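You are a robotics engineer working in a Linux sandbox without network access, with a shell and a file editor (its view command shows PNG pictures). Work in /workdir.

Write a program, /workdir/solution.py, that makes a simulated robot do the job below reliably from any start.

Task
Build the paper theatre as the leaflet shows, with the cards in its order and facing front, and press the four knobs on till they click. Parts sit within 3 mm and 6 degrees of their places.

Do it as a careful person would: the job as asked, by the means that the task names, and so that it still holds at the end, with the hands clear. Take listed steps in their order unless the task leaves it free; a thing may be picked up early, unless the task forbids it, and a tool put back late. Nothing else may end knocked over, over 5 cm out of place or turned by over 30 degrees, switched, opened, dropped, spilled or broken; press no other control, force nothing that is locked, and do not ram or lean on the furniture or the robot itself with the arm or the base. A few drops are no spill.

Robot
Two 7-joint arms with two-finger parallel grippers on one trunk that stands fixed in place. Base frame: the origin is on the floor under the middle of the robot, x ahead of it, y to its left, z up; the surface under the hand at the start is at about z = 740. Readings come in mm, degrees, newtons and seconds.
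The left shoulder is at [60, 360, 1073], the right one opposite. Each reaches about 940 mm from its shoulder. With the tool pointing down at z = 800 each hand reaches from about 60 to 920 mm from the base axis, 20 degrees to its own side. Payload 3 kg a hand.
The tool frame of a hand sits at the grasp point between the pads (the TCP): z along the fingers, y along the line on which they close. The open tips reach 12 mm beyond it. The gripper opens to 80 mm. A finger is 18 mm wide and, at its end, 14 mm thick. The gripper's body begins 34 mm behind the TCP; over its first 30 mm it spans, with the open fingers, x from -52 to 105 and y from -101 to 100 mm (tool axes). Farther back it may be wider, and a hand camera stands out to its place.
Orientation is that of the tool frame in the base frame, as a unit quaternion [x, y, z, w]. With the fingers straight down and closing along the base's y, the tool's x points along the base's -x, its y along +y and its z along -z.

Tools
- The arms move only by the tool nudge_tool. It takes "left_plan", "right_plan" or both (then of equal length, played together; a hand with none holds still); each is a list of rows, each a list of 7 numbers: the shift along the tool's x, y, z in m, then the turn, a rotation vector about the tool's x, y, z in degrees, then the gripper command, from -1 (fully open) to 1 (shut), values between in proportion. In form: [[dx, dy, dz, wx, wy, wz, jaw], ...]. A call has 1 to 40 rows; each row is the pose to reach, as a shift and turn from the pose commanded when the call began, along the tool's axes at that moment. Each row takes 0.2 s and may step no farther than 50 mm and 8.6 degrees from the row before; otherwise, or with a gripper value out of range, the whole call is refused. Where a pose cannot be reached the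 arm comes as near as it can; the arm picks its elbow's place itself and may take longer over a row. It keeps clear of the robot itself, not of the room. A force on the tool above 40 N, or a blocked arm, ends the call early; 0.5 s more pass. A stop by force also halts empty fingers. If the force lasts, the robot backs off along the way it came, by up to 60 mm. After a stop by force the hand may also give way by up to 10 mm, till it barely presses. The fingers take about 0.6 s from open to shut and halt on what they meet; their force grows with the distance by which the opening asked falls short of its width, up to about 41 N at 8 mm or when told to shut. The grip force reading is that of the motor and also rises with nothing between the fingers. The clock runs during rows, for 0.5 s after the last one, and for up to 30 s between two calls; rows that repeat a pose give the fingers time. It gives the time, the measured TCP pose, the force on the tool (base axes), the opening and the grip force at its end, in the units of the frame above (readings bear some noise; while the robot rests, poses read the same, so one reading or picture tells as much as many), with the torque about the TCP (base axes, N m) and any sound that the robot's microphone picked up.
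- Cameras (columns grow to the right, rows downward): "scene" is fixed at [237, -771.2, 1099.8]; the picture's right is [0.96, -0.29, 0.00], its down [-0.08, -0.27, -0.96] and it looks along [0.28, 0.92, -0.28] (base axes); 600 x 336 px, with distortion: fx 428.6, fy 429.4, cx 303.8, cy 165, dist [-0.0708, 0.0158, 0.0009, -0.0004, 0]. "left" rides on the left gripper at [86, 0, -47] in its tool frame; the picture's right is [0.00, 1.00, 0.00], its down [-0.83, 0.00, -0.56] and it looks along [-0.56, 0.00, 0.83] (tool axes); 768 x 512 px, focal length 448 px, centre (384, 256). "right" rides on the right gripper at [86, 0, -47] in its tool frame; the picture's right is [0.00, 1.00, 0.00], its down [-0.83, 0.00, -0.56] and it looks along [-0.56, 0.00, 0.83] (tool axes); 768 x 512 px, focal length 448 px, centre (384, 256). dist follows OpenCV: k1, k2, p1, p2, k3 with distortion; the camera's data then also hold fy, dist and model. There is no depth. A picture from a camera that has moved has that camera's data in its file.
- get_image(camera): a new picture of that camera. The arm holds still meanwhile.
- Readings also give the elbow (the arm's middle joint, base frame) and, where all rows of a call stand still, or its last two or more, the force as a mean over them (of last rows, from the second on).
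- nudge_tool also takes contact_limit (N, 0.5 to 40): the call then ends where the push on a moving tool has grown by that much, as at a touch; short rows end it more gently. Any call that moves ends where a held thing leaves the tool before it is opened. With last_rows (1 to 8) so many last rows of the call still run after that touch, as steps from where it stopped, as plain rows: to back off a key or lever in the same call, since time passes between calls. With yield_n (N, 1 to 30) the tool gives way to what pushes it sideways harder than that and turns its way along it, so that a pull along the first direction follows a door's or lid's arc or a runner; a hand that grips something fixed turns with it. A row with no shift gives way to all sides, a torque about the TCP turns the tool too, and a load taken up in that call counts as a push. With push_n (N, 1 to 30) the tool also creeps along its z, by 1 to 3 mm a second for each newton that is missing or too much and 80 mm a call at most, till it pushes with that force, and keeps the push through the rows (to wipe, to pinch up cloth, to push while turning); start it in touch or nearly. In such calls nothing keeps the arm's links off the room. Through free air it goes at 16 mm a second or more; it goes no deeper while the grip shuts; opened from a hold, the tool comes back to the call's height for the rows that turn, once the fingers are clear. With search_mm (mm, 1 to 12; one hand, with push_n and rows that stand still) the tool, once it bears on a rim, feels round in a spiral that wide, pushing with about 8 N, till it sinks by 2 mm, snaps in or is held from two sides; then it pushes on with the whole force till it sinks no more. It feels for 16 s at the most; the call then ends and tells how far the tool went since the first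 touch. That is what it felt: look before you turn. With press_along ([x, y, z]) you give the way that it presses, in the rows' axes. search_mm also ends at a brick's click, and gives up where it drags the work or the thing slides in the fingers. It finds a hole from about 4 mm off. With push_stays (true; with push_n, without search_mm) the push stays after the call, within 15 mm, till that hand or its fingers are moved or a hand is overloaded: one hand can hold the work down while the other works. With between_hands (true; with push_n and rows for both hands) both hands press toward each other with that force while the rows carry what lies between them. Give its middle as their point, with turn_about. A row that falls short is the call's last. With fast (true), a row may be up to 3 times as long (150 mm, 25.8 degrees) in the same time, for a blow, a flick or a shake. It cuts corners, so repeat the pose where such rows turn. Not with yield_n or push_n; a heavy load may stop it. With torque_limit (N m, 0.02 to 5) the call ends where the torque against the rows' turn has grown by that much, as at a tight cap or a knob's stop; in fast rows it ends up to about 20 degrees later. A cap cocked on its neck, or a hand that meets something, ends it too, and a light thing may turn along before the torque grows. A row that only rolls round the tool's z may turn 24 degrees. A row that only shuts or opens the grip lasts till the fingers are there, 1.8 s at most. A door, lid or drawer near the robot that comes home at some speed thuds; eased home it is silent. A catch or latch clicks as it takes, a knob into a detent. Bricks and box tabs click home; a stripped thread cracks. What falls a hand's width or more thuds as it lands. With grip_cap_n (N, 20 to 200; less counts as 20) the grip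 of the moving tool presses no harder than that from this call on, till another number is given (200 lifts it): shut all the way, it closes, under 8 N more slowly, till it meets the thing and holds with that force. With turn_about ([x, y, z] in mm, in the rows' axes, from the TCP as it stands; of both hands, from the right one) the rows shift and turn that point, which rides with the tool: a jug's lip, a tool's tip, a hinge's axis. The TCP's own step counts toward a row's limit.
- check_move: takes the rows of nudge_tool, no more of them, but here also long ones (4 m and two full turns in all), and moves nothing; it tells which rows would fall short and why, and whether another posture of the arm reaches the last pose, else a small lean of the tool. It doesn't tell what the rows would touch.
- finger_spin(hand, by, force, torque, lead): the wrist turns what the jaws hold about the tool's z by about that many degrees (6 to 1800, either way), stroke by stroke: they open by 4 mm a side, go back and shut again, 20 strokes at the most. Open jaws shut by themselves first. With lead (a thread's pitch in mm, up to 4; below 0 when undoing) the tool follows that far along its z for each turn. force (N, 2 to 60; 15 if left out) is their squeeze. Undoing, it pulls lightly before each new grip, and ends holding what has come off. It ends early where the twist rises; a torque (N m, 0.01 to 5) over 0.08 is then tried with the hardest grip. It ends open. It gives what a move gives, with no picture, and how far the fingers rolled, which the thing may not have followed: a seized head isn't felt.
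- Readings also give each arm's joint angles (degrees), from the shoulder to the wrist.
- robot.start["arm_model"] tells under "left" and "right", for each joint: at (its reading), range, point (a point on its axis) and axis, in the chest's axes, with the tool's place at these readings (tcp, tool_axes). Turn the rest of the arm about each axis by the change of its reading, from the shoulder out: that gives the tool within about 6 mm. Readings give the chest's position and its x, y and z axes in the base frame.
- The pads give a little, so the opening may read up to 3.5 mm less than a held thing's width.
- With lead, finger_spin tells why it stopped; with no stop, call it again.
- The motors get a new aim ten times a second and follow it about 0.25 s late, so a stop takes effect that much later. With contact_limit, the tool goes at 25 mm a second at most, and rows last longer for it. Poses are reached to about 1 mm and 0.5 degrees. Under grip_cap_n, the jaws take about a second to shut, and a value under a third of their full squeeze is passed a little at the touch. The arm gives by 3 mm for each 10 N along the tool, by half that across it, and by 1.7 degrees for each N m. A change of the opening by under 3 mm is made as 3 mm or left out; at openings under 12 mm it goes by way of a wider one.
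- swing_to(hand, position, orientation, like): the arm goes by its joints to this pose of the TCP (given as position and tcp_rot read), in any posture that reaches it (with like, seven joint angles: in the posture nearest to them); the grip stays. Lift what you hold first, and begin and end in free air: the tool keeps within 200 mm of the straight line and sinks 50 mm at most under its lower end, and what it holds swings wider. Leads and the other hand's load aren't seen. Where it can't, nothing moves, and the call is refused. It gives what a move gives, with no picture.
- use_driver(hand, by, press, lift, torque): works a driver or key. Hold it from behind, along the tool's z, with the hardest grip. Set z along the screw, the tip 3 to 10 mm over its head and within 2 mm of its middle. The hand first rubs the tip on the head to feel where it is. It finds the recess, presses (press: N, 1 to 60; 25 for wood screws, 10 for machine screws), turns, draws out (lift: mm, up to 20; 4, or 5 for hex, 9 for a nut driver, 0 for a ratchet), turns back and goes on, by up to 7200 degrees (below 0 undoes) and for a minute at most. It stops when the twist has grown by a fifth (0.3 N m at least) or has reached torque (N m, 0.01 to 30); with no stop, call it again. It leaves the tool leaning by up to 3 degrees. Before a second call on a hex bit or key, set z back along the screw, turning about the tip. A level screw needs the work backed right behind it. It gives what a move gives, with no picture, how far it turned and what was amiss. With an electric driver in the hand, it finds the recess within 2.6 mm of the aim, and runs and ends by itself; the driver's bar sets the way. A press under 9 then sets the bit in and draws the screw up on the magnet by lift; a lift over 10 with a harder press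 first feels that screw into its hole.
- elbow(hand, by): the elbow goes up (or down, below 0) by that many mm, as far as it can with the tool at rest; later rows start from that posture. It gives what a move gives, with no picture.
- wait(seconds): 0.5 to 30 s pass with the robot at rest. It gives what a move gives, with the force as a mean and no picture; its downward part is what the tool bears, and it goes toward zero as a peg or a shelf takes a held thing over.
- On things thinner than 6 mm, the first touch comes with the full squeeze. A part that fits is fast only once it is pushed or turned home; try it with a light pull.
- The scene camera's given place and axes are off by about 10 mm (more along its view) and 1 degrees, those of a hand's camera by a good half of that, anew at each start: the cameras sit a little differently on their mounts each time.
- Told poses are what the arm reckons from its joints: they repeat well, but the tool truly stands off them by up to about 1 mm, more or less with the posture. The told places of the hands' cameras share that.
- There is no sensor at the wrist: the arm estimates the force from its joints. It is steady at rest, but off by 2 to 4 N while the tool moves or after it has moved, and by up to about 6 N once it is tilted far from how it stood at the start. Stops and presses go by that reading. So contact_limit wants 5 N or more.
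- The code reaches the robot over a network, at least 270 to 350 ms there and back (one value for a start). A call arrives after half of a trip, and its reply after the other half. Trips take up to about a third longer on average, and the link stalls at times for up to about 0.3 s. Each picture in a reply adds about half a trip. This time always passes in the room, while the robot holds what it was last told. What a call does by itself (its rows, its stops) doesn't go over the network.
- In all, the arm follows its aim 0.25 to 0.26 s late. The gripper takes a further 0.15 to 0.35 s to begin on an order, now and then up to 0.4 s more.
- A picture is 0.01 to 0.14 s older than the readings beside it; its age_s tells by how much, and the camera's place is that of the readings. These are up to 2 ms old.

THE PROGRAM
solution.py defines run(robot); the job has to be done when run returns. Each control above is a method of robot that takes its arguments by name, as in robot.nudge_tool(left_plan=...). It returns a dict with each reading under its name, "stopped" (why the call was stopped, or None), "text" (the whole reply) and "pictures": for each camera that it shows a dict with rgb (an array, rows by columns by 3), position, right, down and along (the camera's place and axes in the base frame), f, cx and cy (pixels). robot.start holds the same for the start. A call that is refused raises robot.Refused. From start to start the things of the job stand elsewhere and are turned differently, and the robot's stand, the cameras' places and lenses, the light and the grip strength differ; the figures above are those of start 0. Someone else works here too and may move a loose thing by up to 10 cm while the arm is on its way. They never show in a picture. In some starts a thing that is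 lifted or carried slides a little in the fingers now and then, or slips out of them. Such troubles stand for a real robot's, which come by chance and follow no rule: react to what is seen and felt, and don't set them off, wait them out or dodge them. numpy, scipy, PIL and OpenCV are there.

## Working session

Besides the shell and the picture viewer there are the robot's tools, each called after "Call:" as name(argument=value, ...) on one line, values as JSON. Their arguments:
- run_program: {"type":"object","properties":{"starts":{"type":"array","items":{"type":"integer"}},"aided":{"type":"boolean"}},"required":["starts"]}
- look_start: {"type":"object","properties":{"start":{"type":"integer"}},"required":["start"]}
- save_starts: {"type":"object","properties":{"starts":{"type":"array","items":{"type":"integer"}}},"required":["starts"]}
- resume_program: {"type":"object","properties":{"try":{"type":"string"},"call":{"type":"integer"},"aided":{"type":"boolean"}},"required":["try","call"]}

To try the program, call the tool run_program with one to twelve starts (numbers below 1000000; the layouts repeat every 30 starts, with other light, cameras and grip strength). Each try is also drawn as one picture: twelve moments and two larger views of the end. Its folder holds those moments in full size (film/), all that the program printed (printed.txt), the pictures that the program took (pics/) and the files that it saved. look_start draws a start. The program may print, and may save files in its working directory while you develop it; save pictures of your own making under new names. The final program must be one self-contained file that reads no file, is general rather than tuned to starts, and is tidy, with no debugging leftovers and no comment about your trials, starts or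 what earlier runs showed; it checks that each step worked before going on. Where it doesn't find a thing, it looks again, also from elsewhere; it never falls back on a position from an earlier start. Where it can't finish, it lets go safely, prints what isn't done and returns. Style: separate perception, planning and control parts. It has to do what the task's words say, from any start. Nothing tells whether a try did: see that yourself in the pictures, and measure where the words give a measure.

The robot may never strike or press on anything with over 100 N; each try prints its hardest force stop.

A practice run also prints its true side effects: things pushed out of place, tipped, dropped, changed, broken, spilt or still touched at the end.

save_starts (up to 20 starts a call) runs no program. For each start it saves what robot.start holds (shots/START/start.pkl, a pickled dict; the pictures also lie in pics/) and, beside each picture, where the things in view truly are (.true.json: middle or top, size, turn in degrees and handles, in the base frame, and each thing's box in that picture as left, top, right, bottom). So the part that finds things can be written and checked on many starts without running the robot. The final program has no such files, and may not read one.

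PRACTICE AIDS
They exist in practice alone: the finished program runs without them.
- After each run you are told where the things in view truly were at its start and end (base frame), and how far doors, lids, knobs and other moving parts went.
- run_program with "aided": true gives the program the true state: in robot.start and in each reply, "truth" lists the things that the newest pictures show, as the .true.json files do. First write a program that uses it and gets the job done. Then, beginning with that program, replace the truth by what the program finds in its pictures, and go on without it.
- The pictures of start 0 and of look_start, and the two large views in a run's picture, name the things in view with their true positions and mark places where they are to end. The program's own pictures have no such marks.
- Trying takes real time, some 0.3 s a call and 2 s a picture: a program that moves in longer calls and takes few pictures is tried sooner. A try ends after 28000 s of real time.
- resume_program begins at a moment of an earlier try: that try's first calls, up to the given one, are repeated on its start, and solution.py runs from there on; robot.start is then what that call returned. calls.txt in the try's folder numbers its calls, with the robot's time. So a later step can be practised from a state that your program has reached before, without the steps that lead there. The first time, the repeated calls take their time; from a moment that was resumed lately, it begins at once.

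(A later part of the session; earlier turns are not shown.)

```bash
cd /workdir; cat src/50_planning.py src/55_planner.py src/56_room.py; cat dev/t15.py
```

```text
# ======================================================================================================================
# Planning
# ======================================================================================================================

DOWN = np.diag([-1.0, 1.0, -1.0, 1.0])      # fingers down, the camera on the robot's side


def hand_pose(x, y, z, yaw=0.0, pitch=0.0):
    """The hand with its fingers down. With a pitch above zero, its camera looks more steeply down."""
    return upright(x, y, z, yaw) @ pose(turn=(0, pitch, 0)) @ DOWN


def looking_at(point, distance, yaw, pitch=0.0):
    """The pose of a hand whose camera has the point in the middle of the picture's free part."""
    return hand_pose(*point, yaw, pitch) @ pose(-Eye.MOUNT[:3, 3] - distance * unit((-0.47, 0, 0.88)))


class Reach:
    """What one arm can reach, from the robot's own model of it."""

    def __init__(self, side, start):
        model = start["arm_model"][side]
        points = np.array(model["point"])
        axis = np.array(model["tool_axes"][2])
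        to_tool = np.array(model["tcp"]) - points[5]
        self.shoulder = np.array(start["chest position"]) + points[0]
        self.full_length = length(points[3] - points[1]) + length(points[5] - points[3])
        self.tool_length = to_tool @ axis
        self.wrist_offset = length(to_tool - self.tool_length * axis)
        self.sign = 1 if side == "left" else -1
        self.roll_middle = np.mean(model["range"][6])
        self.roll_range = np.ptp(model["range"][6]) / 2

    def spare_length(self, hands):
        """How much farther the arm could stretch at these poses."""
        ray = ((self.shoulder - hands[..., None, :3, 3]) @ hands[..., :3, :3])[..., 0, :]
        return self.full_length - np.hypot(ray[..., 2] + self.tool_length, length(ray[..., :2]) - self.wrist_offset)

    def turns(self, hands):
        """The hand's yaw, counted the way the wrist can turn, and the wrist's roll from the middle of its range."""
        yaw = np.degrees(np.arctan2(-hands[..., 1, 0] - hands[..., 0, 1], hands[..., 1, 1] - hands[..., 0, 0]))
        bearing = np.degrees(np.arctan2(hands[..., 1, 3] - self.shoulder[1], hands[..., 0, 3] - self.shoulder[0]))
        roll = wrap(self.sign * (yaw - bearing) - self.roll_middle)
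        return bearing + self.sign * (roll + self.roll_middle), roll

    def strain(self, hands):
        """Zero for a comfortable pose, and 1 or more for one that is out of reach."""
        spare_roll = self.roll_range - abs(self.turns(hands)[1])
        return np.maximum((45 - self.spare_length(hands)) / 41, (60 - spare_roll) / 42).clip(0) ** 2

    def split(self, hand):
        """The hand's yaw, and its lean as a rotation vector."""
        yaw = self.turns(hand)[0]
        return yaw, offset(np.eye(4), hand @ DOWN @ upright(0, 0, 0, -yaw))[3:]

    def path(self, start, end, step, turn_step):
        """Poses on the straight way from start to end, with the wrist turning the way round that it can."""
        (yaw0, lean0), (yaw1, lean1) = self.split(start), self.split(end)
        shift = end[:3, 3] - start[:3, 3]
        count = int(max(length(shift) / step, np.hypot(yaw1 - yaw0, length(lean1 - lean0)) / turn_step)) + 1
        shares = np.arange(1, count + 1) / count
        if length(shift) / count > 15 or abs(yaw1 - yaw0) / count > 4:
            shares = np.append(shares - 0.5 / count, 1)
        return [pose(start[:3, 3] + share * shift, lean0 + share * (lean1 - lean0))
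                @ upright(0, 0, 0, yaw0 + share * (yaw1 - yaw0)) @ DOWN for share in shares]


# How each kind of thing is handled: its width in the fingers, their opening around it, the grasp point in the thing,
# the shifts and tilts within its plane that a grasp may have, and how far above its seat it enters and is let go.
Handling = collections.namedtuple("Handling", "width opening point shifts tilts entry release")
HANDLING = {"figure": Handling(4.0, 22, (0, 0, 26), (0,), (0, -9, 9, -16, 16), TAB, 0),
            "wall": Handling(13.0, 32, (0, -2.5, 100), (0, -20, 20), (0, -8, 8, -16, 16), FOOT, 0),
            "card": Handling(2.0, 18, (0, 0, 100), (0, -25, 25), (0, -8, 8, -16, 16), WALL_TOP - FLOOR, 15),
            "roof": Handling(14.0, 36, (0, 0, 25), (0,), (0, -8, 8, -16, 16), POST_TOP - WALL_TOP, 0),
            "knob": Handling(16.5, 32, (0, 0, 15), (0,), (0,), POST_TOP - ROOF_TOP, 0),
            "post": Handling(5.0, 24, (0, 0, 0), (0,), (0,), 0, 0)}
IMPOSSIBLE = 10.0                   # the cost of each hand pose that is out of reach or has no room
Transfer = collections.namedtuple("Transfer", "cost side part grasp seat")


def building_steps():
    """The steps of the leaflet. Each lists its parts: a name and the poses on the stage that are right for it."""
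    steps = [[(name, [upright(x, y, FLOOR - TAB, yaw) for yaw in (0, 180)]) for name, (x, y) in zip(FIGURE_COLOURS, SLOTS)],
             [("wall", [upright(side * WALL_X, BOX_MIDDLE, FLOOR - FOOT, -90 * side)]) for side in SIGNS]]
    steps += [[(name, [upright(0, BOX_MIDDLE + y, FLOOR)])] for name, y in zip(CARD_COLOURS, GROOVES)]
    steps += [[("roof", [upright(0, BOX_MIDDLE, WALL_TOP, yaw) for yaw in (0, 180)])]]
    return steps + [[("knob", [upright(x, y, ROOF_TOP, yaw) for yaw in range(0, 360, 30)]) for x, y in POSTS]]


def open_steps(scene):
    """What is left to do of the leaflet's steps."""
    taken = [part.seat[:3, 3] for part in scene.parts_of(scene["stage"])]
    steps = [[(name, seats) for name, seats in step if all(length(seats[0][:3, 3] - place) > 1 for place in taken)]
             for step in building_steps()]
    return [step for step in steps if step]


@functools.cache
def grasps(kind):
    """The ways to hold a thing: their costs, and the tool's poses in the thing's frame."""
    way = HANDLING[kind]
    choices = list(itertools.product(way.shifts, way.tilts, range(0, 360, 90 if kind in ("knob", "post") else 180)))
    return (np.array([(shift / 50) ** 2 + (tilt / 30) ** 2 for shift, tilt, _ in choices]),
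            np.array([pose(np.add(way.point, (shift, 0, 0)), (0, tilt, 0)) @ upright(0, 0, 0, yaw) @ DOWN
                      for shift, tilt, yaw in choices]))


def reach_cost(reach, hands):
    """How hard it is for an arm to come down to these poses."""
    strain = np.maximum(reach.strain(hands), reach.strain(raised(hands, 140)))
    return strain + IMPOSSIBLE * (strain >= 1) + 0.1 * (reach.turns(hands)[1] / 150) ** 2


def room_cost(hand, opening, points):
    """How near the hand comes to the points on its way down to a pose. The fingers may come nearer than its body."""
    boxes = hand_boxes(opening)
    boxes[:, 2, 0] = -260
    local = apply(inverse(hand), points)
    local = local[(length(local[:, :2]) < 125) & (local[:, 2] < 18), None]
    gaps = length(np.maximum(0, np.maximum(boxes[..., 0] - local, local - boxes[..., 1]))).min(axis=0, initial=99)
    crowding = max(0.0, (16 - gaps[:-6].min()) / 11, (3 - gaps[-6:].min()) / 2) ** 2
    return crowding + IMPOSSIBLE * (crowding >= 1)


def transfers(scene, reaches, name, seats):
    """For each loose part of that name and each arm: the costs, by reach alone, of all seats and grasps."""
    stage = scene["stage"]
    for part in scene.things:
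        if part.name == name and part.parent is not stage:
            costs, hands = grasps(part.kind)
            at_seats = stage.pose @ np.array(seats)[:, None] @ hands
            for side, reach in reaches.items():
                yield part, side, costs + reach_cost(reach, part.pose @ hands) + reach_cost(reach, at_seats)


def plan_transfer(scene, reaches, step):
    """The easiest way to bring one of a step's parts to its seat."""
    options = [Transfer(cost, side, part, grasps(part.kind)[1][grasp], seats[seat]) for name, seats in step
               for part, side, costs in transfers(scene, reaches, name, seats)
               for (seat, grasp), cost in np.ndenumerate(costs)]
    obstacles = functools.cache(scene.obstacles)
    best = options[0]._replace(cost=np.inf)
    for option in sorted(options, key=lambda option: option.cost):
        cost, _, part, grasp, seat = option
        way = HANDLING[part.kind]
        for hand in (grasp, part.pose @ grasp, raised(scene["stage"].pose @ seat @ grasp, way.release)):
            if cost < best.cost:
                cost += room_cost(hand, way.opening, part.shape.cloud if hand is grasp else obstacles(part))
        if cost < best.cost:
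            best = option._replace(cost=cost)
    return best


Slide = collections.namedtuple("Slide", "cost side part grasp way")
FRICTION_RADIUS = 105.0             # of the stage on the table: it tells how the stage turns when a post is pulled


def slides(scene, base):
    """Ways along which a thing can be slid over the table: its poses, and what it may be held by for that."""
    shares = np.linspace(0, 1, 6)
    pulls = [distance * upright(0, 0, 0, bearing)[:3, 0] for distance in (22, 43, 70, 100) for bearing in range(0, 360, 30)]
    kinds = ("wall", "roof") if base.kind == "stage" else ("wall", "card", "figure")
    handles = [part for part in scene.parts_of(base) if part.kind in kinds]
    for pull, turn in itertools.product([np.zeros(3)] + pulls, (0, -14, 14, -26, 26)) if handles else []:
        yield [pose(share * pull) @ base.pose @ upright(0, 0, 0, share * turn) for share in shares], handles
    for (x, y), pull in itertools.product(POSTS, pulls) if base.kind == "stage" else []:
        way = [base.pose]
        for share in np.diff(shares):
            post = apply(way[-1], (x, y, 0))
            lever = post - way[-1][:3, 3]
            turn = np.degrees(np.cross(lever, share * pull)[2] / (lever @ lever + FRICTION_RADIUS ** 2))
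            way.append(pose(post + share * pull, (0, 0, turn)) @ pose(-post) @ way[-1])
        yield way, [Thing("post", Shape(), upright(x, y, POST_TOP - depth), base) for depth in (18, 3)]


def slide_cost(scene, base, way):
    """What speaks against sliding a thing along a way: things in the way, and ending far from where it stood."""
    if not all(scene.has_room(base, place) for place in way[2:]):
        return np.inf
    moved, away = (length(offset(start, way[-1]).reshape(2, 3)) / (45, 27) for start in (way[0], base.seat))
    return 0.6 + 0.15 * moved.sum() + (away.max() > 1) * (0.5 if base.kind == "stage" else 5)


def outlook(scene, reaches, steps):
    """How hard these steps will be, by reach alone."""
    costs = [min(costs.min() for _, _, costs in transfers(scene, reaches, *job)) for step in steps for job in step]
    return 0.25 * np.minimum(costs, 3 + np.array(costs) / 20).sum()


def best_handle(scene, reaches, way, handles):
    """The easiest way to hold a thing while it slides along a way."""
    best = Slide(IMPOSSIBLE, None, None, None, way)
    for part, (side, reach) in itertools.product(handles, reaches.items()):
        costs, hands = grasps(part.kind)
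        opening, base = HANDLING[part.kind].opening, part.parent
        for cost, grasp in zip(costs + reach_cost(reach, np.array(way)[:, None] @ part.local @ hands).max(axis=0), hands):
            if cost < best.cost:
                cost += room_cost(part.pose @ grasp, opening, scene.obstacles(part))
                cost += room_cost(way[-1] @ part.local @ grasp, opening, scene.obstacles(base, *scene.parts_of(base)))
            if cost < best.cost - 0.05:
                best = Slide(cost, side, part, grasp, way)
    return best


def plan_slide(scene, reaches, steps, transfer):
    """A slide of the stage or of a stand that makes an awkward transfer easier, or None."""
    options = []
    for base in filter(None, (scene["stage"], transfer.part.parent)):
        for way, handles in list(slides(scene, base)):
            cost = slide_cost(scene, base, way)
            if cost < np.inf:
                with scene.supposing(base, way[-1]):
                    cost += outlook(scene, reaches, steps)
                    least = min(costs.min() for job in steps[0] for _, _, costs in transfers(scene, reaches, *job))
                options.append((cost + least, cost, base, way, handles))
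    best, lowest = None, transfer.cost + outlook(scene, reaches, steps)
    for bound, cost, base, way, handles in sorted(options, key=lambda option: option[0]):
        if bound >= lowest:
            break
        with scene.supposing(base, way[-1]):
            cost += plan_transfer(scene, reaches, steps[0]).cost
        slide = best_handle(scene, reaches, way, handles if cost < lowest else [])
        if slide.part is not None and cost + slide.cost / 2 < lowest:
            best, lowest = slide, cost + slide.cost / 2
    return best


from lib import *
def ideal(s):
    d=pickle.load(open(f'/workdir/shots/{s%30}/start.pkl','rb')); tr=truth(s); sc=Scene()
    for k in tr:
        f=stocked(k); f[0].local=f[0].seat=tr[k]; sc.things+=f
    for p,n in zip(sc.parts_of(sc['card rack']),['hill','cloud','curtain','lake','mountain','meadow','sky']): p.name=n
    for p,n in zip(sc.parts_of(sc['figure stand']),['house','boat','tree']): p.name=n; p.shape=figure_shape(FIGURE_PROFILES[n])
    c=np.vstack([b.footprint(b.pose,12) for b in sc.bases()]); sc.field=c.min(0),c.max(0)
    sc.leaflet=Thing('leaflet',leaflet_shape(),upright(c[:,0].max()+10,tr['stage'][1,3],740,-90))
    return sc,{h:Reach(h,d) for h in('left','right')}
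if __name__=='__main__':
  for s in (map(int,sys.argv[1:]) if sys.argv[1:] else range(30)):
    sc,R=ideal(s); out=[]; t0=time.time(); rng=np.random.default_rng(s); when=rng.integers(17) if s>=30 else -1; k=0
    while steps:=open_steps(sc):
        if k==when:
            b=sc['stage'] if rng.random()<.6 else rng.choice(sc.bases())
            for _ in range(200):
                d=rng.uniform(-70,70,3)*(1,1,0); M=pose(d)@b.pose
                if sc.has_room(b,M) and length(d)>30: b.local=b.seat=M; out.append(f'[moved {b.name} {d[:2].round()}]'); break
        k+=1
        for _ in range(5):
            plan=plan_transfer(sc,R,steps[0]); sl=plan.cost>1.0 and plan_slide(sc,R,steps,plan)
            if not sl: break
            b=sl.part.parent; b.local=sl.way[-1]; o=offset(b.seat,b.pose); out.append(f'<{b.name[:5]} {sl.part.kind} {length(o[:3]):.0f}mm {o[5]:.0f}>')
        out.append('NONE' if plan.cost>=10 else f"{plan.side[0]}{plan.cost*10:.0f}")
        plan.part.parent=sc['stage']; plan.part.local=plan.part.seat=plan.seat
    print(f'{s:2}',' '.join(out),f'{time.time()-t0:.0f}s')
```

```bash
cd /workdir; cat src/30_perception.py
```

```text
# ======================================================================================================================
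# Perception
# ======================================================================================================================

# How far a pose may be off before a fit: x, y, z and the turns about them.
ON_TABLE = (10, 10, 1, 0.1, 0.1, 5)
ANY_POSE = (20, 20, 20, 5, 5, 5)
SWELLING = 0.5                      # pixels

WORKSPACE = (620, 0), (370, 540)    # middle and half size of the part of the table where things are looked for


def pierce(origin, rays, normals, distances):
    """Which of the rays, each as long as it is given, run into a convex solid."""
    speed = normals @ rays.T
    crossing = (distances - 0.1 - normals @ origin)[:, None] / np.where(speed == 0, 1e-12, speed)
    return np.where(speed < 0, crossing, 0).max(axis=0, initial=0) < np.where(speed >= 0, crossing, 1).min(axis=0, initial=1)


def hidden_from(camera, points, things):
    """Which of the points lie behind or inside one of the things."""
    hidden = np.zeros(len(points), bool)
    for thing in things:
        back = inverse(thing.pose)
        origin = apply(back, camera)
        rays = apply(back, points) - origin
        doubtful = ~hidden & pierce(origin, rays, *thing.shape.hull)
        if doubtful.any():
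            hidden[doubtful] = np.any([pierce(origin, rays[doubtful], *solid) for solid in thing.shape.solids], axis=0)
    return hidden


class Eye:
    """A hand camera: where it is said to sit on the hand, and the correction from there to where it truly sits."""

    MOUNT = pose((86, 0, -47.2), (0, -34.2, 0)) @ upright(0, 0, 0, 90)

    def __init__(self):
        self.correction = np.eye(4)

    def calibrate(self, sightings):
        """Finds the correction under which a thing, seen from several sides, stands at one place on the table.

        A sighting is the told pose of the camera and the pose of the thing in the camera. Returns each one's misfit.
        """
        first = sightings[0][0] @ sightings[0][1]
        first = upright(*first[:2, 3], TABLE, yaw_of(first))

        def misfits(values):
            correction, place = pose(values[:3], values[3:6]), first @ pose(values[6:9], values[9:])
            return np.array([offset(place, told @ correction @ seen) for told, seen in sightings]) * (1, 1, 1, 4, 4, 4)

        def cost(values):
            return np.append(misfits(values) / 0.3, values / (9, 9, 9, 1, 1, 1, 99, 99, 0.3, 0.1, 0.1, 99))

        values = least_squares(cost, np.zeros(12), loss="soft_l1").x
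        self.correction = pose(values[:3], values[3:6])
        return length(misfits(values))


class View:
    """A picture of a hand camera, with the pose and the opening of that hand."""

    def __init__(self, picture, eye, opening):
        self.told = np.eye(4)
        axes = np.array([picture["right"], picture["down"], picture["along"]]).T
        self.told[:3, :3] = Rotation.from_matrix(axes).as_matrix()
        self.told[:3, 3] = picture["position"]
        self.eye = eye
        self.hand = self.told @ inverse(Eye.MOUNT)
        self.focal = picture["f"]
        self.centre = np.array([picture["cx"], picture["cy"]]) - 0.5
        self.rgb = cv2.GaussianBlur(np.asarray(picture["rgb"], np.float32), (0, 0), 0.7)
        self.size = np.array(self.rgb.shape[1::-1])
        self.grain = float(np.median(length(np.diff(self.rgb[::4], axis=1))))
        self.grey = self._table_colour()
        self.fingers = Thing("fingers", Shape(), self.hand)
        for box in hand_boxes(opening)[-6:]:
            self.fingers.shape.box(*(box + [[-1, 1], [-0.1, 0.1], [0, 1]]))

    def _table_colour(self):
        colours = self.rgb[::8, ::8].reshape(-1, 3)
        colours = colours[colours.max(axis=1) > np.percentile(colours.max(axis=1), 30) - 1]
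        saturation = np.ptp(colours, axis=1) / (colours.max(axis=1) + 1)
        greenish = colours[:, 1] - (colours[:, 0] + colours[:, 2]) / 2 > 0.05 * colours[:, 1]
        saturation = saturation + 0.2 * greenish
        return np.median(colours[saturation <= max(0.22, np.percentile(saturation, 3))], axis=0) + 1

    @property
    def pose(self):
        return self.told @ self.eye.correction

    def project(self, points):
        local = apply(inverse(self.pose), points)
        return local[..., :2] / np.maximum(local[..., 2:], 1e-3) * self.focal + self.centre

    def shows(self, points, things):
        """Which of the points are in the picture and not hidden by the fingers or the things."""
        pixels = self.project(points)
        seen = np.all((pixels > 4) & (pixels < self.size - 5), axis=1)
        seen[seen] = ~hidden_from(self.pose[:3, 3], points[seen], [self.fingers, *things])
        return seen

    def sample(self, pixels, interpolation=cv2.INTER_LINEAR):
        pixels = np.clip(pixels, -100, 3000).astype(np.float32)
        return cv2.remap(self.rgb, pixels[..., 0], pixels[..., 1], interpolation, borderMode=cv2.BORDER_REPLICATE)

    def colours(self, points):
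        """The colours at these points, relative to the grey of the table."""
        return self.sample(self.project(points)[None])[0] / self.grey

    def edges_near(self, pixels, normals, polarity, radius):
        """For each pixel, the offsets along its normal and the strengths (0 to 1) of the likeliest edges near it."""
        steps = np.arange(-radius - 1, radius + 1.01, 0.5)
        line = pixels[:, None] + steps[:, None] * normals[:, None]
        along = normals[:, None, ::-1] * (1, -1)
        profile = sum(self.sample(line + k * along, cv2.INTER_CUBIC) for k in (-1.5, 0, 1.5)) / 3
        change = profile[:, 2:] - profile[:, :-2]
        slope = length(change) * (change.sum(axis=2) * polarity[:, None] <= 0)
        before, middle, after = slope[:, :-2], slope[:, 1:-1], slope[:, 2:]
        places = steps[2:-2] + 0.25 * (before - after) / np.minimum(before - 2 * middle + after, -1e-6)
        excess = np.maximum(middle - 2.0 - 1.5 * self.grain, 0) * ((middle >= before) & (middle > after))
        strength = excess / (excess + 8.0)
        best = np.argsort(-strength, axis=1)[:, :4]
        return np.take_along_axis(places, best, 1).clip(-99, 99), np.take_along_axis(strength, best, 1)


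class Trace:
    """Points on those edges of a thing that a view should show."""

    def __init__(self, view, thing, world):
        self.view, self.thing = view, thing
        edges = np.array(thing.shape.edges + self._rod_outlines(), float)
        ends = view.project(apply(thing.pose, edges[:, :2]))
        counts = np.clip(length(ends[:, 1] - ends[:, 0]) / 5, 1, 40).astype(int)
        edge = np.repeat(np.arange(len(edges)), counts)
        share = np.concatenate([(np.arange(count) + 0.8) / (count + 0.6) for count in counts])
        points = edges[edge, 0] + share[:, None] * (edges[edge, 1] - edges[edge, 0])
        seen = view.shows(apply(thing.pose, points), world)
        self.edge, self.points = edge[seen], points[seen]
        along = unit(edges[:, 1] - edges[:, 0])[self.edge]
        self.pixels = self.now()
        self.normals = unit(self.now(0.01 * along) - self.pixels)[:, ::-1] * (1, -1)
        self.polarity = np.sign(((self.now(0.01 * edges[self.edge, 2]) - self.pixels) * self.normals).sum(axis=1))
        self.weights = np.minimum(1, 2 / np.sqrt(np.bincount(self.edge)[self.edge]))
        behind, ahead = self._flanks(along)
        self.outward = 1.0 * behind - ahead
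        self.weights[behind & ahead & (self.polarity == 0)] *= 0.35     # creases are often faint
        self.places = self.strengths = np.zeros((0, 4))

    def _flanks(self, along):
        """Which points have the thing itself next to them in the picture, against their normals and along them."""
        camera = apply(inverse(self.thing.pose), self.view.pose[:3, 3])
        rays = self.points - camera
        aside = 0.4 * unit(np.cross(along, rays))
        return [np.any([pierce(camera, 3 * (rays + side * aside), *solid) for solid in self.thing.shape.solids], axis=0)
                for side in SIGNS]

    def _rod_outlines(self):
        camera = apply(inverse(self.thing.pose), self.view.pose[:3, 3])[:2]
        lines = []
        for x, y, radius, low, high in self.thing.shape.rods:
            ray = np.array([x, y]) - camera
            sine = min(1.0, radius / length(ray))
            for side in SIGNS:
                point = (x, y) + radius * (side * np.sqrt(1 - sine ** 2) * unit(ray)[::-1] * (1, -1) - sine * unit(ray))
                lines.append(((*point, low), (*point, high), (0, 0, 0)))
        return lines

    def now(self, shift=0.0):
        return self.view.project(apply(self.thing.pose, self.points + shift))

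    def search(self, radius):
        if len(self.points):
            self.places, self.strengths = self.view.edges_near(self.pixels, self.normals, self.polarity, radius)
        return self

    def errors(self, scale):
        """Distance of each point from the edge that suits it best, and the trust in that match."""
        gaps = self.places - ((self.now() - self.pixels) * self.normals).sum(axis=1)[:, None]
        trust = self.strengths / (1 + (gaps / scale) ** 2) ** 2
        best = (np.arange(len(gaps)), trust.argmax(axis=1))
        return gaps[best], trust[best]

    def slopes(self, mover):
        """How the points move across their edges when the thing itself, or one that carries it, moves."""
        if not mover.carries(self.thing):
            return np.zeros((len(self.points), 6))
        points = apply(self.thing.pose, self.points)
        local = apply(inverse(self.view.pose), points)
        pull = np.column_stack([self.normals, -(self.normals * local[:, :2]).sum(axis=1) / local[:, 2]])
        pull = (pull * self.view.focal / local[:, 2:]) @ self.view.pose[:3, :3].T @ mover.pose[:3, :3]
        return np.hstack([pull, np.radians(np.cross(apply(inverse(mover.pose), points), pull))])

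    def tally(self):
        """How much of the expected edges the picture has, and how much is expected."""
        found = (np.clip(1.5 - np.abs(self.places), 0, 1) * (self.strengths > 0.1)).max(axis=1)
        return np.array([found @ self.weights, self.weights.sum()])


def tally(view, world, things):
    return sum((Trace(view, thing, world).search(2.5).tally() for thing in things), np.zeros(2))


def support(view, world, carrier):
    """The share of the expected edges of a thing, and of all that it carries, which the view has."""
    found, expected = tally(view, world, filter(carrier.carries, world))
    return float(found / (expected + 2))


def fit(view, world, slack, radius=6.0, traced=None):
    """Moves the things in slack, within their slack, so that they and what they carry lie on the view's edges.

    Blur makes a thing look a little fatter or thinner than it is. That swelling is fitted along, and then dropped.
    """
    things = list(slack)
    traced = traced or [thing for thing in world if any(mover.carries(thing) for mover in things)]
    anchors = [thing.local for thing in things]
    stiffness = 1 / np.concatenate([slack[thing] for thing in things] + [[SWELLING] * len(traced)]) ** 2
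    for reach in (radius, max(radius / 2, 2.5), 2.5):
        traces = [Trace(view, thing, world).search(reach) for thing in traced]
        slopes = np.vstack([np.hstack([trace.slopes(thing) for thing in things]) for trace in traces])
        slopes = np.hstack([slopes, block_diag(*[trace.outward[:, None] for trace in traces])])
        for scale in reach * np.array([1.0, 0.8, 0.6, 0.45, 0.35]):
            errors, trust = np.hstack([trace.errors(scale) for trace in traces])
            weights = 4 * trust * np.concatenate([trace.weights for trace in traces])
            drift = np.concatenate([offset(anchor, thing.local) for anchor, thing in zip(anchors, things)])
            drift = np.pad(drift, (0, len(traced)))
            step = np.linalg.solve((slopes.T * weights) @ slopes + np.diag(stiffness),
                                   slopes.T @ (weights * errors) - stiffness * drift)
            for thing, change in zip(things, step[:-len(traced)].reshape(-1, 6)):
                thing.local = thing.local @ pose(change[:3], change[3:])


def best_fit(view, world, thing, guesses, slack, radius=5.0, enough=1.0):
    """Fits the thing from each guess, till one has enough support, and leaves it at the best. Returns its support."""
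    best, most = thing.local, -1.0
    for guess in guesses:
        thing.local = guess
        fit(view, world, {thing: slack}, radius)
        share = support(view, world, thing)
        if share > most + 0.01:
            best, most = thing.local, share
        if most >= enough:
            break
    thing.local = best
    return most


def tones(colours):
    """How much the colours (relative to the table) look like light wood, dark wood, the bare table and paper."""
    red, green, blue = np.moveaxis(colours, -1, 0)
    wood = np.clip(((red - blue) / (red + blue + 0.02) - 0.06) / 0.1, 0, 1) * (red > 0.95 * green)
    light = np.clip((green - 0.55) / 0.2, 0, 1)
    bare = np.clip((0.28 - np.ptp(colours, axis=-1) / (colours.max(axis=-1) + 0.02)) / 0.1, 0, 1)
    return {"light": wood * light, "dark": wood * (1 - light), "bare": bare, "paper": np.log(colours.min(axis=-1) + 0.3)}


def top_maps(views, xs, ys, height):
    """Edge directions and tones on a level plane, merged from the views."""
    grid = np.stack(np.broadcast_arrays(xs[:, None], ys[None, :], height), axis=-1)
    sums, cover = {}, 0.0
    for view in views:
        seen = view.shows(grid[::4, ::4].reshape(-1, 3), []).reshape(grid[::4, ::4].shape[:2])
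        seen = cv2.resize(cv2.erode(seen.astype(np.float32), np.ones((3, 3))), grid.shape[1::-1])
        weight = seen * unit(view.pose[:3, 3] - grid)[..., 2].astype(np.float32) ** 6
        colours = cv2.GaussianBlur(view.sample(view.project(grid)) / view.grey, (0, 0), 0.7)
        dx, dy = np.gradient(np.sqrt(colours), axis=(0, 1))
        xx, yy, xy = (cv2.GaussianBlur(part.sum(axis=2), (0, 0), 0.7) for part in (dx * dx, dy * dy, dx * dy))
        maps = {"cos": (xx - yy) / (xx + yy + 0.002), "sin": 2 * xy / (xx + yy + 0.002), **tones(colours)}
        for name, values in maps.items():
            sums[name] = sums.get(name, 0.0) + weight * values
        cover = cover + weight
    return {name: (values / (cover + 1e-3)).astype(np.float32) for name, values in sums.items()}


def top_features(family, from_view=None):
    """Clues to a stand with its parts, seen from above: x, y, height, kind of clue, direction and weight."""
    base = family[0]
    low, high = base.shape.bounds()
    edges, patches = [], []
    for thing in family:
        local = inverse(base.pose) @ thing.pose
        for start, end in apply(local, [edge[:2] for edge in thing.shape.edges]):
            count = int(length(end - start) / 8)
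            if abs(end[2] - start[2]) < 2 and count:
                angle = np.arctan2(*(end - start)[1::-1])
                edges += [(*point, "edge", angle) for point in np.linspace(start, end, 2 * count + 1)[1::2]]
        patches += [(*apply(local, point), thing.shape.tone, 0) for point in thing.shape.patches]
    border = Shape()
    border.rectangle(0, 0, base.shape.patches[0][2], high[0] + 12, high[1] + 12)
    around = [(*point, "bare", 0) for start, end, _ in border.edges for point in np.linspace(start, end, 8)[1:]]
    features = []
    for group, weight in ((edges, 1.0), (patches, 0.7), (around, 0.4)):
        if from_view is not None:
            seen = ~hidden_from(from_view.pose[:3, 3], apply(base.pose, [clue[:3] for clue in group]), family)
            group = list(itertools.compress(group, seen))
        else:
            group = [clue for clue in group if abs(clue[2] - around[0][2]) < 1]
        features += [(*clue, weight / len(group)) for clue in group]
    return features


def sweep(views, features, middle, span, yaws, count, cell=2.0):
    """The best few different poses on the table, within span of middle, at which the views show the features."""
    margin = int(max(np.hypot(*clue[:2]) for clue in features) / cell) + 2
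    xs, ys = (centre + cell * np.arange(-int(half / cell) - margin, int(half / cell) + margin + 1)
              for centre, half in zip(middle, span))
    levels = {level: top_maps(views, xs, ys, TABLE + level) for level in {2 * round(clue[2] / 2) for clue in features}}
    size = (len(xs) - 2 * margin, len(ys) - 2 * margin)
    peaks = []
    for yaw in yaws:
        turn = upright(0, 0, 0, yaw)[:2, :2]
        score = np.zeros(size, np.float32)
        for x, y, z, kind, angle, weight in features:
            i, j = margin + np.round(turn @ (x, y) / cell).astype(int)
            double = 2 * (angle + np.radians(yaw))
            for name, factor in ({"cos": -np.cos(double), "sin": -np.sin(double)} if kind == "edge" else {kind: 1}).items():
                cv2.scaleAdd(levels[2 * round(z / 2)][name][i:i + size[0], j:j + size[1]], weight * factor, score, score)
        for _ in range(3):
            i, j = np.unravel_index(score.argmax(), size)
            peaks.append((float(score[i, j]), upright(xs[margin + i], ys[margin + j], TABLE, yaw)))
            score[max(i - 5, 0):i + 6, max(j - 5, 0):j + 6] = -9
    chosen = []
    for score, place in sorted(peaks, key=lambda peak: -peak[0]):
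        if len(chosen) < count and all(length(offset(other, place)) > 10 for _, other in chosen):
            chosen.append((score, place))
    return chosen
```

```bash
cd /workdir; cat src/40_scene.py src/60_control.py
```

```text
class Scene:
    """All that is known about the things on the table and in the hands."""

    BASES = ("stage", "roof", "card rack", "wall stand", "knob strip", "figure stand")
    PLAY = {"figure": (0.15, 0.15, 0.1, 1.0, 0.05, 0.6), "wall": (0.15, 0.15, 0.1, 1.0, 0.05, 0.1),
            "card": (0.4, 0.2, 0.1, 1.0, 0.05, 0.15), "knob": (0.3, 0.3, 0.5, 0.5, 0.5, 0.1),
            "roof": (0.4, 0.4, 0.3, 0.1, 0.1, 0.3)}

    def __init__(self):
        self.things = []
        self.leaflet = None
        self.field = None           # corners of the part of the table that the kit takes up

    def __getitem__(self, name):
        return next(thing for thing in self.things if thing.name == name)

    def missing(self):
        return [kind for kind in self.BASES if all(thing.kind != kind for thing in self.things)]

    def bases(self):
        return [thing for thing in self.things if thing.parent is None]

    def parts_of(self, base):
        return [thing for thing in self.things if thing.parent is base]

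    def sight_stage(self, view):
        """The stage's pose in a camera that is not calibrated yet, or None where the view does not show it well."""
        stage = stocked("stage")[0]
        known = "stage" not in self.missing()
        for fresh in (False, True)[not known:]:
            places = [place for _, place in sweep([view], top_features([stage]), *WORKSPACE, range(0, 360, 3), 3)] \
                if fresh else [self["stage"].pose]
            guesses = [pose(nearer * unit(view.pose[:3, 3] - place[:3, 3]) + (x, y, 0)) @ place
                       for x, y in ((0, 0), (7, 0), (-7, 0), (0, 7), (0, -7))[:1 if fresh else 5]
                       for nearer in (0, -10, 10, -20, 20) for place in places]
            if best_fit(view, [stage], stage, guesses, ANY_POSE, 10, enough=0.88) >= 0.85:
                if not known:
                    self.things.append(stage)
                seen = inverse(view.pose) @ stage.pose
                whole = tally(view, [stage], [stage])[1] > 110
                self["stage"].local = levelled(stage.pose, TABLE)
                return seen if whole else None
        return None

    def discover(self, kind, views):
        """Looks all over the table for a thing that is not known yet."""
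        family = stocked(kind)
        places = sweep(views, top_features(family), *WORKSPACE, range(-180, 0, 3), 8)
        self.things += family
        if not self._confirm(family[0], places, views):
            self.forget(family[0])

    def stake_out(self, views):
        """Notes where the kit stands, and finds the leaflet behind the stage by its long edge on the table."""
        for base in self.bases():
            base.seat = base.pose
        corners = np.vstack([base.footprint(base.pose, 12) for base in self.bases()])
        self.field = corners.min(axis=0), corners.max(axis=0)
        clues = (("edge", 0, 1.0), ("paper", 6, 1.0), ("paper", -6, -1.0), ("bare", -8, 0.5), ("bare", -20, 0.5))
        features = [(x, y, 0, kind, 0, weight) for x in range(-200, 201, 10) for kind, y, weight in clues]
        place = sweep(views, features, self["stage"].pose[:2, 3] + (190, 0), (100, 200), np.arange(-105, -75, 0.5), 1)[0][1]
        self.leaflet = Thing("leaflet", leaflet_shape(), place)

    def forget(self, base):
        self.things = [thing for thing in self.things if not base.carries(thing)]

    def _confirm(self, base, places, views):
        """Puts a thing at the place where its edges and those of its parts show best. Tells whether they show at all."""
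        family = [base] + self.parts_of(base)
        others = [thing.pose[:2, 3] for thing in self.things if thing.parent is None and thing is not base]
        best = before = [thing.local for thing in family]
        most = 0.66
        for _, place in places:
            if most > 0.8 or any(length(place[:2, 3] - other) < 40 for other in others):
                continue
            base.local = place
            for view in sorted(views, key=lambda view: -Trace(view, base, self.things).weights.sum()
                               * unit(view.pose[:3, 3] - place[:3, 3])[2] ** 0.5)[:2]:
                for thing, local in zip(family, [place] + before[1:]):
                    thing.local = local
                fit(view, self.things, {base: ON_TABLE}, 10, traced=[base])
                found, expected = tally(view, self.things, [base])
                log("   try", base.name, place[:2, 3], round(yaw_of(place)), round(_, 2), np.array([found, expected]), level=2)  # DEV
                if found > 0.65 * expected + 2:
                    for part in family[1:]:
                        self.focus(view, part)
                    share = support(view, self.things, base)
                    log("      parts", share, level=2)  # DEV
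                    if share > most:
                        best, most = [thing.local for thing in family], share
        for thing, local in zip(family, best):
            thing.local = local
        return best is not before

    def follow(self, view, base):
        """Brings a thing on the table up to date with a view. Tells whether the view shows it."""
        before, parts = base.local, self.parts_of(base)
        base.local = levelled(before, TABLE)
        fit(view, self.things, {base: ON_TABLE}, 8)
        found, expected = tally(view, self.things, [base])
        all_found, all_expected = (found, expected) + tally(view, self.things, parts)
        log("   follow", base.name, np.array([all_found / (all_expected + 2), all_expected, found / (expected + 1e-9), expected]), offset(before, base.local), level=1)  # DEV
        if all_found > 0.55 * all_expected + 5 and found > 0.65 * expected - 4:
            return True
        base.local = before
        yaws = yaw_of(before) + np.arange(-36, 37, 2)
        places = sweep([view], top_features([base] + parts, view), before[:2, 3], (130, 130), yaws, 8)
        return self._confirm(base, places, [view])

    def focus(self, view, part):
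        """Fits a part closely in the place where it stands, whichever way it leans. Returns its support."""
        leans = {"card": (-2, 2, -1, 1, 0), "wall": (WALL_LEAN, 0, WALL_LEAN / 2)}.get(part.kind, (0,))
        guesses = [part.local] + [part.seat @ pose(turn=(lean, 0, 0)) for lean in leans]
        return best_fit(view, self.things, part, guesses, 2 * np.array(self.PLAY[part.kind]), 4, enough=0.85)

    def name_parts(self, view, stand):
        """Tells the cards or the figures apart by the colours of their faces. Returns whether all look as they should."""
        parts = self.parts_of(stand)
        palette, rows, half = PAINT[parts[0].kind]
        colours = []
        for part in parts:
            self.focus(view, part)
            face = half * np.sign(apply(inverse(part.pose), view.pose[:3, 3])[1])
            for xs, z in rows:
                points = apply(part.pose, [(side * x, face, z) for x in xs for side in SIGNS])
                seen = view.shows(points, self.things)
                if not seen.any():
                    return False
                colours.append(np.median(view.colours(points)[seen], axis=0))
        wanted = unit(np.reshape(list(palette.values()), (1, len(parts), -1, 3)))
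        misfit = length(unit(colours).reshape(len(parts), 1, -1, 3) - wanted).mean(axis=2)
        match = linear_sum_assignment(misfit)
        log("   colours", (100 * unit(colours)).round().astype(int).tolist(), misfit[match], level=1)  # DEV
        for part, index in zip(parts, match[1]):
            part.name = list(palette)[index]
            if part.kind == "figure":
                part.shape = figure_shape(FIGURE_PROFILES[part.name])
        return misfit[match].max() < 0.3

    def obstacles(self, *left_out):
        return np.vstack([apply(thing.pose, thing.shape.cloud)
                          for thing in self.things + [self.leaflet] if thing not in left_out])

    def has_room(self, base, place):
        """Whether a thing could stand at this place without touching the others."""
        corners = base.footprint(place, 4)
        field = np.minimum(self.field[0], base.footprint(base.pose, 6).min(axis=0)), \
            np.maximum(self.field[1], base.footprint(base.pose, 6).max(axis=0))
        return np.all((corners >= field[0]) & (corners <= field[1])) and not any(
            cv2.intersectConvexConvex(corners, other.footprint(other.pose, 4))[0] > 0
            for other in self.bases() + [self.leaflet] if other is not base)

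    @contextlib.contextmanager
    def supposing(self, base, place):
        before, base.local = base.local, place
        yield
        base.local = before

    def headroom(self):
        """The height above which the hands and their loads pass over everything on the table."""
        standing = [thing for thing in self.things if thing.parent is None or thing.parent in self.things]
        tops = [apply(thing.pose, thing.shape.corners)[:, 2].max() for thing in standing]
        return max(tops + [TABLE + POST_TOP]) + 20


# ======================================================================================================================
# Control
# ======================================================================================================================

OPEN = 80.0


class Trouble(Exception):
    """A step did not work."""


class Arm:
    """One arm with its gripper and its camera."""

    def __init__(self, robot, side):
        self.robot, self.side = robot, side
        self.reach = Reach(side, robot.start)
        self.eye = Eye()
        self.reply = robot.start
        self.bias = np.zeros(3)     # from the reading of the tool's place to where the camera's place puts it
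        self.aim = self.pose
        self.opening = self.width
        self.hand = Thing("hand", Shape(), self.pose)
        self.pads = Thing("pads", Shape(), parent=self.hand)
        self.load = None
        self.rest = hand_pose(380, self.reach.sign * 560, 1060)

    @property
    def pose(self):
        turn = Rotation.from_quat(self.reply[self.side + "_tcp_rot"]).as_rotvec(degrees=True)
        return pose(self.reply[self.side + "_position"] + self.bias, turn)

    @property
    def width(self):
        return self.reply[self.side + "_width"]

    @property
    def force(self):
        return np.array(self.reply[self.side + "_contact_force"])

    def look(self):
        picture = self.robot.get_image(camera=self.side)["pictures"][self.side]
        view = View(picture, self.eye, self.width)
        self.bias = self.bias + (view.hand[:3, 3] - self.pose[:3, 3]) / 2
        self.aim = between(self.aim, view.hand, 0.6)
        self.hand.local = view.hand
        return view

    def bringing(self, place):
        """The pose of the hand that has its load at this place."""
        return place @ inverse(self.pads.local @ self.load.local)

    def play(self, poses, **options):
        """Sends the poses as rows. Returns why the arm was stopped, or None."""
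        jaw = float(np.clip(1 - 2 * self.opening / OPEN, -1, 1))
        for first in range(0, len(poses), 40):
            batch = poses[first:first + 40]
            rows = []
            for hand in batch:
                step = offset(self.aim, hand)
                if rows and length(step[3:] - rows[-1][3:6]) > 90:
                    step[3:] -= 360 * unit(step[3:])
                rows.append([*(step[:3] / 1000).tolist(), *step[3:].tolist(), jaw])
            self.reply = self.robot.nudge_tool(**{self.side + "_plan": rows}, **options)
            self.hand.local = self.pose
            if self.reply["stopped"] or length(offset(batch[-1], self.pose)) > 12:
                self.aim = self._nearest_on([self.aim] + batch) if "contact_limit" in options else self.pose
                return self.reply["stopped"] or "the arm fell short"
            self.aim = batch[-1]
        return None

    def _nearest_on(self, poses):
        """The pose on the way through these poses that is nearest to the hand."""
        way = [between(start, end, share) for start, end in zip(poses, poses[1:]) for share in np.linspace(0, 1, 26)]
        reached = self.pose[:3, 3]
        return min(way, key=lambda hand: length(hand[:3, 3] - reached))

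    def move(self, *targets, step=40.0, turn_step=7.0, **options):
        """Goes straight from target to target. Returns why the arm was stopped, or None."""
        poses = []
        for start, end in zip((self.aim,) + targets, targets):
            poses += poses[-1:] * (step > 10) + self.reach.path(start, end, step, turn_step)
        return self.play(poses, **options)

    def glide(self, *targets, **options):
        """A move through free air. Its end tells how the commanded pose really lies."""
        stop = self.move(*targets, **options)
        if stop:
            raise Trouble(f"the {self.side} arm did not get there: {stop}")
        if length(offset(self.aim, self.pose)) > 2:
            self.aim = self.pose

    def creep(self, *targets, limit=10.0):
        """A slow move that ends at a touch. Returns why the arm was stopped, or None."""
        return self.move(*targets, step=5.0, turn_step=2.0, contact_limit=limit)

    def above(self, hand, height):
        """The pose, raised as far as it takes to bring the hand and its load above the height."""
        points = [corner for box in hand_boxes(self.opening) for corner in itertools.product(*box)]
        if self.load is not None:
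            points += list(apply(self.pads.local @ self.load.local, self.load.shape.corners))
        return raised(hand, max(0.0, height - apply(hand, points)[:, 2].min()))

    def travel(self, target, height):
        """Goes up to the height, across, and down to the target."""
        stops = [self.above(end, height) for end in (self.aim, target) if self.above(end, height)[2, 3] > end[2, 3] + 2]
        pace = {} if self.load is None else {"step": 30.0, "turn_step": 6.0}
        self.glide(*stops, target, **pace)

    def grip(self, opening):
        self.opening = opening
        self.play([self.aim])
```

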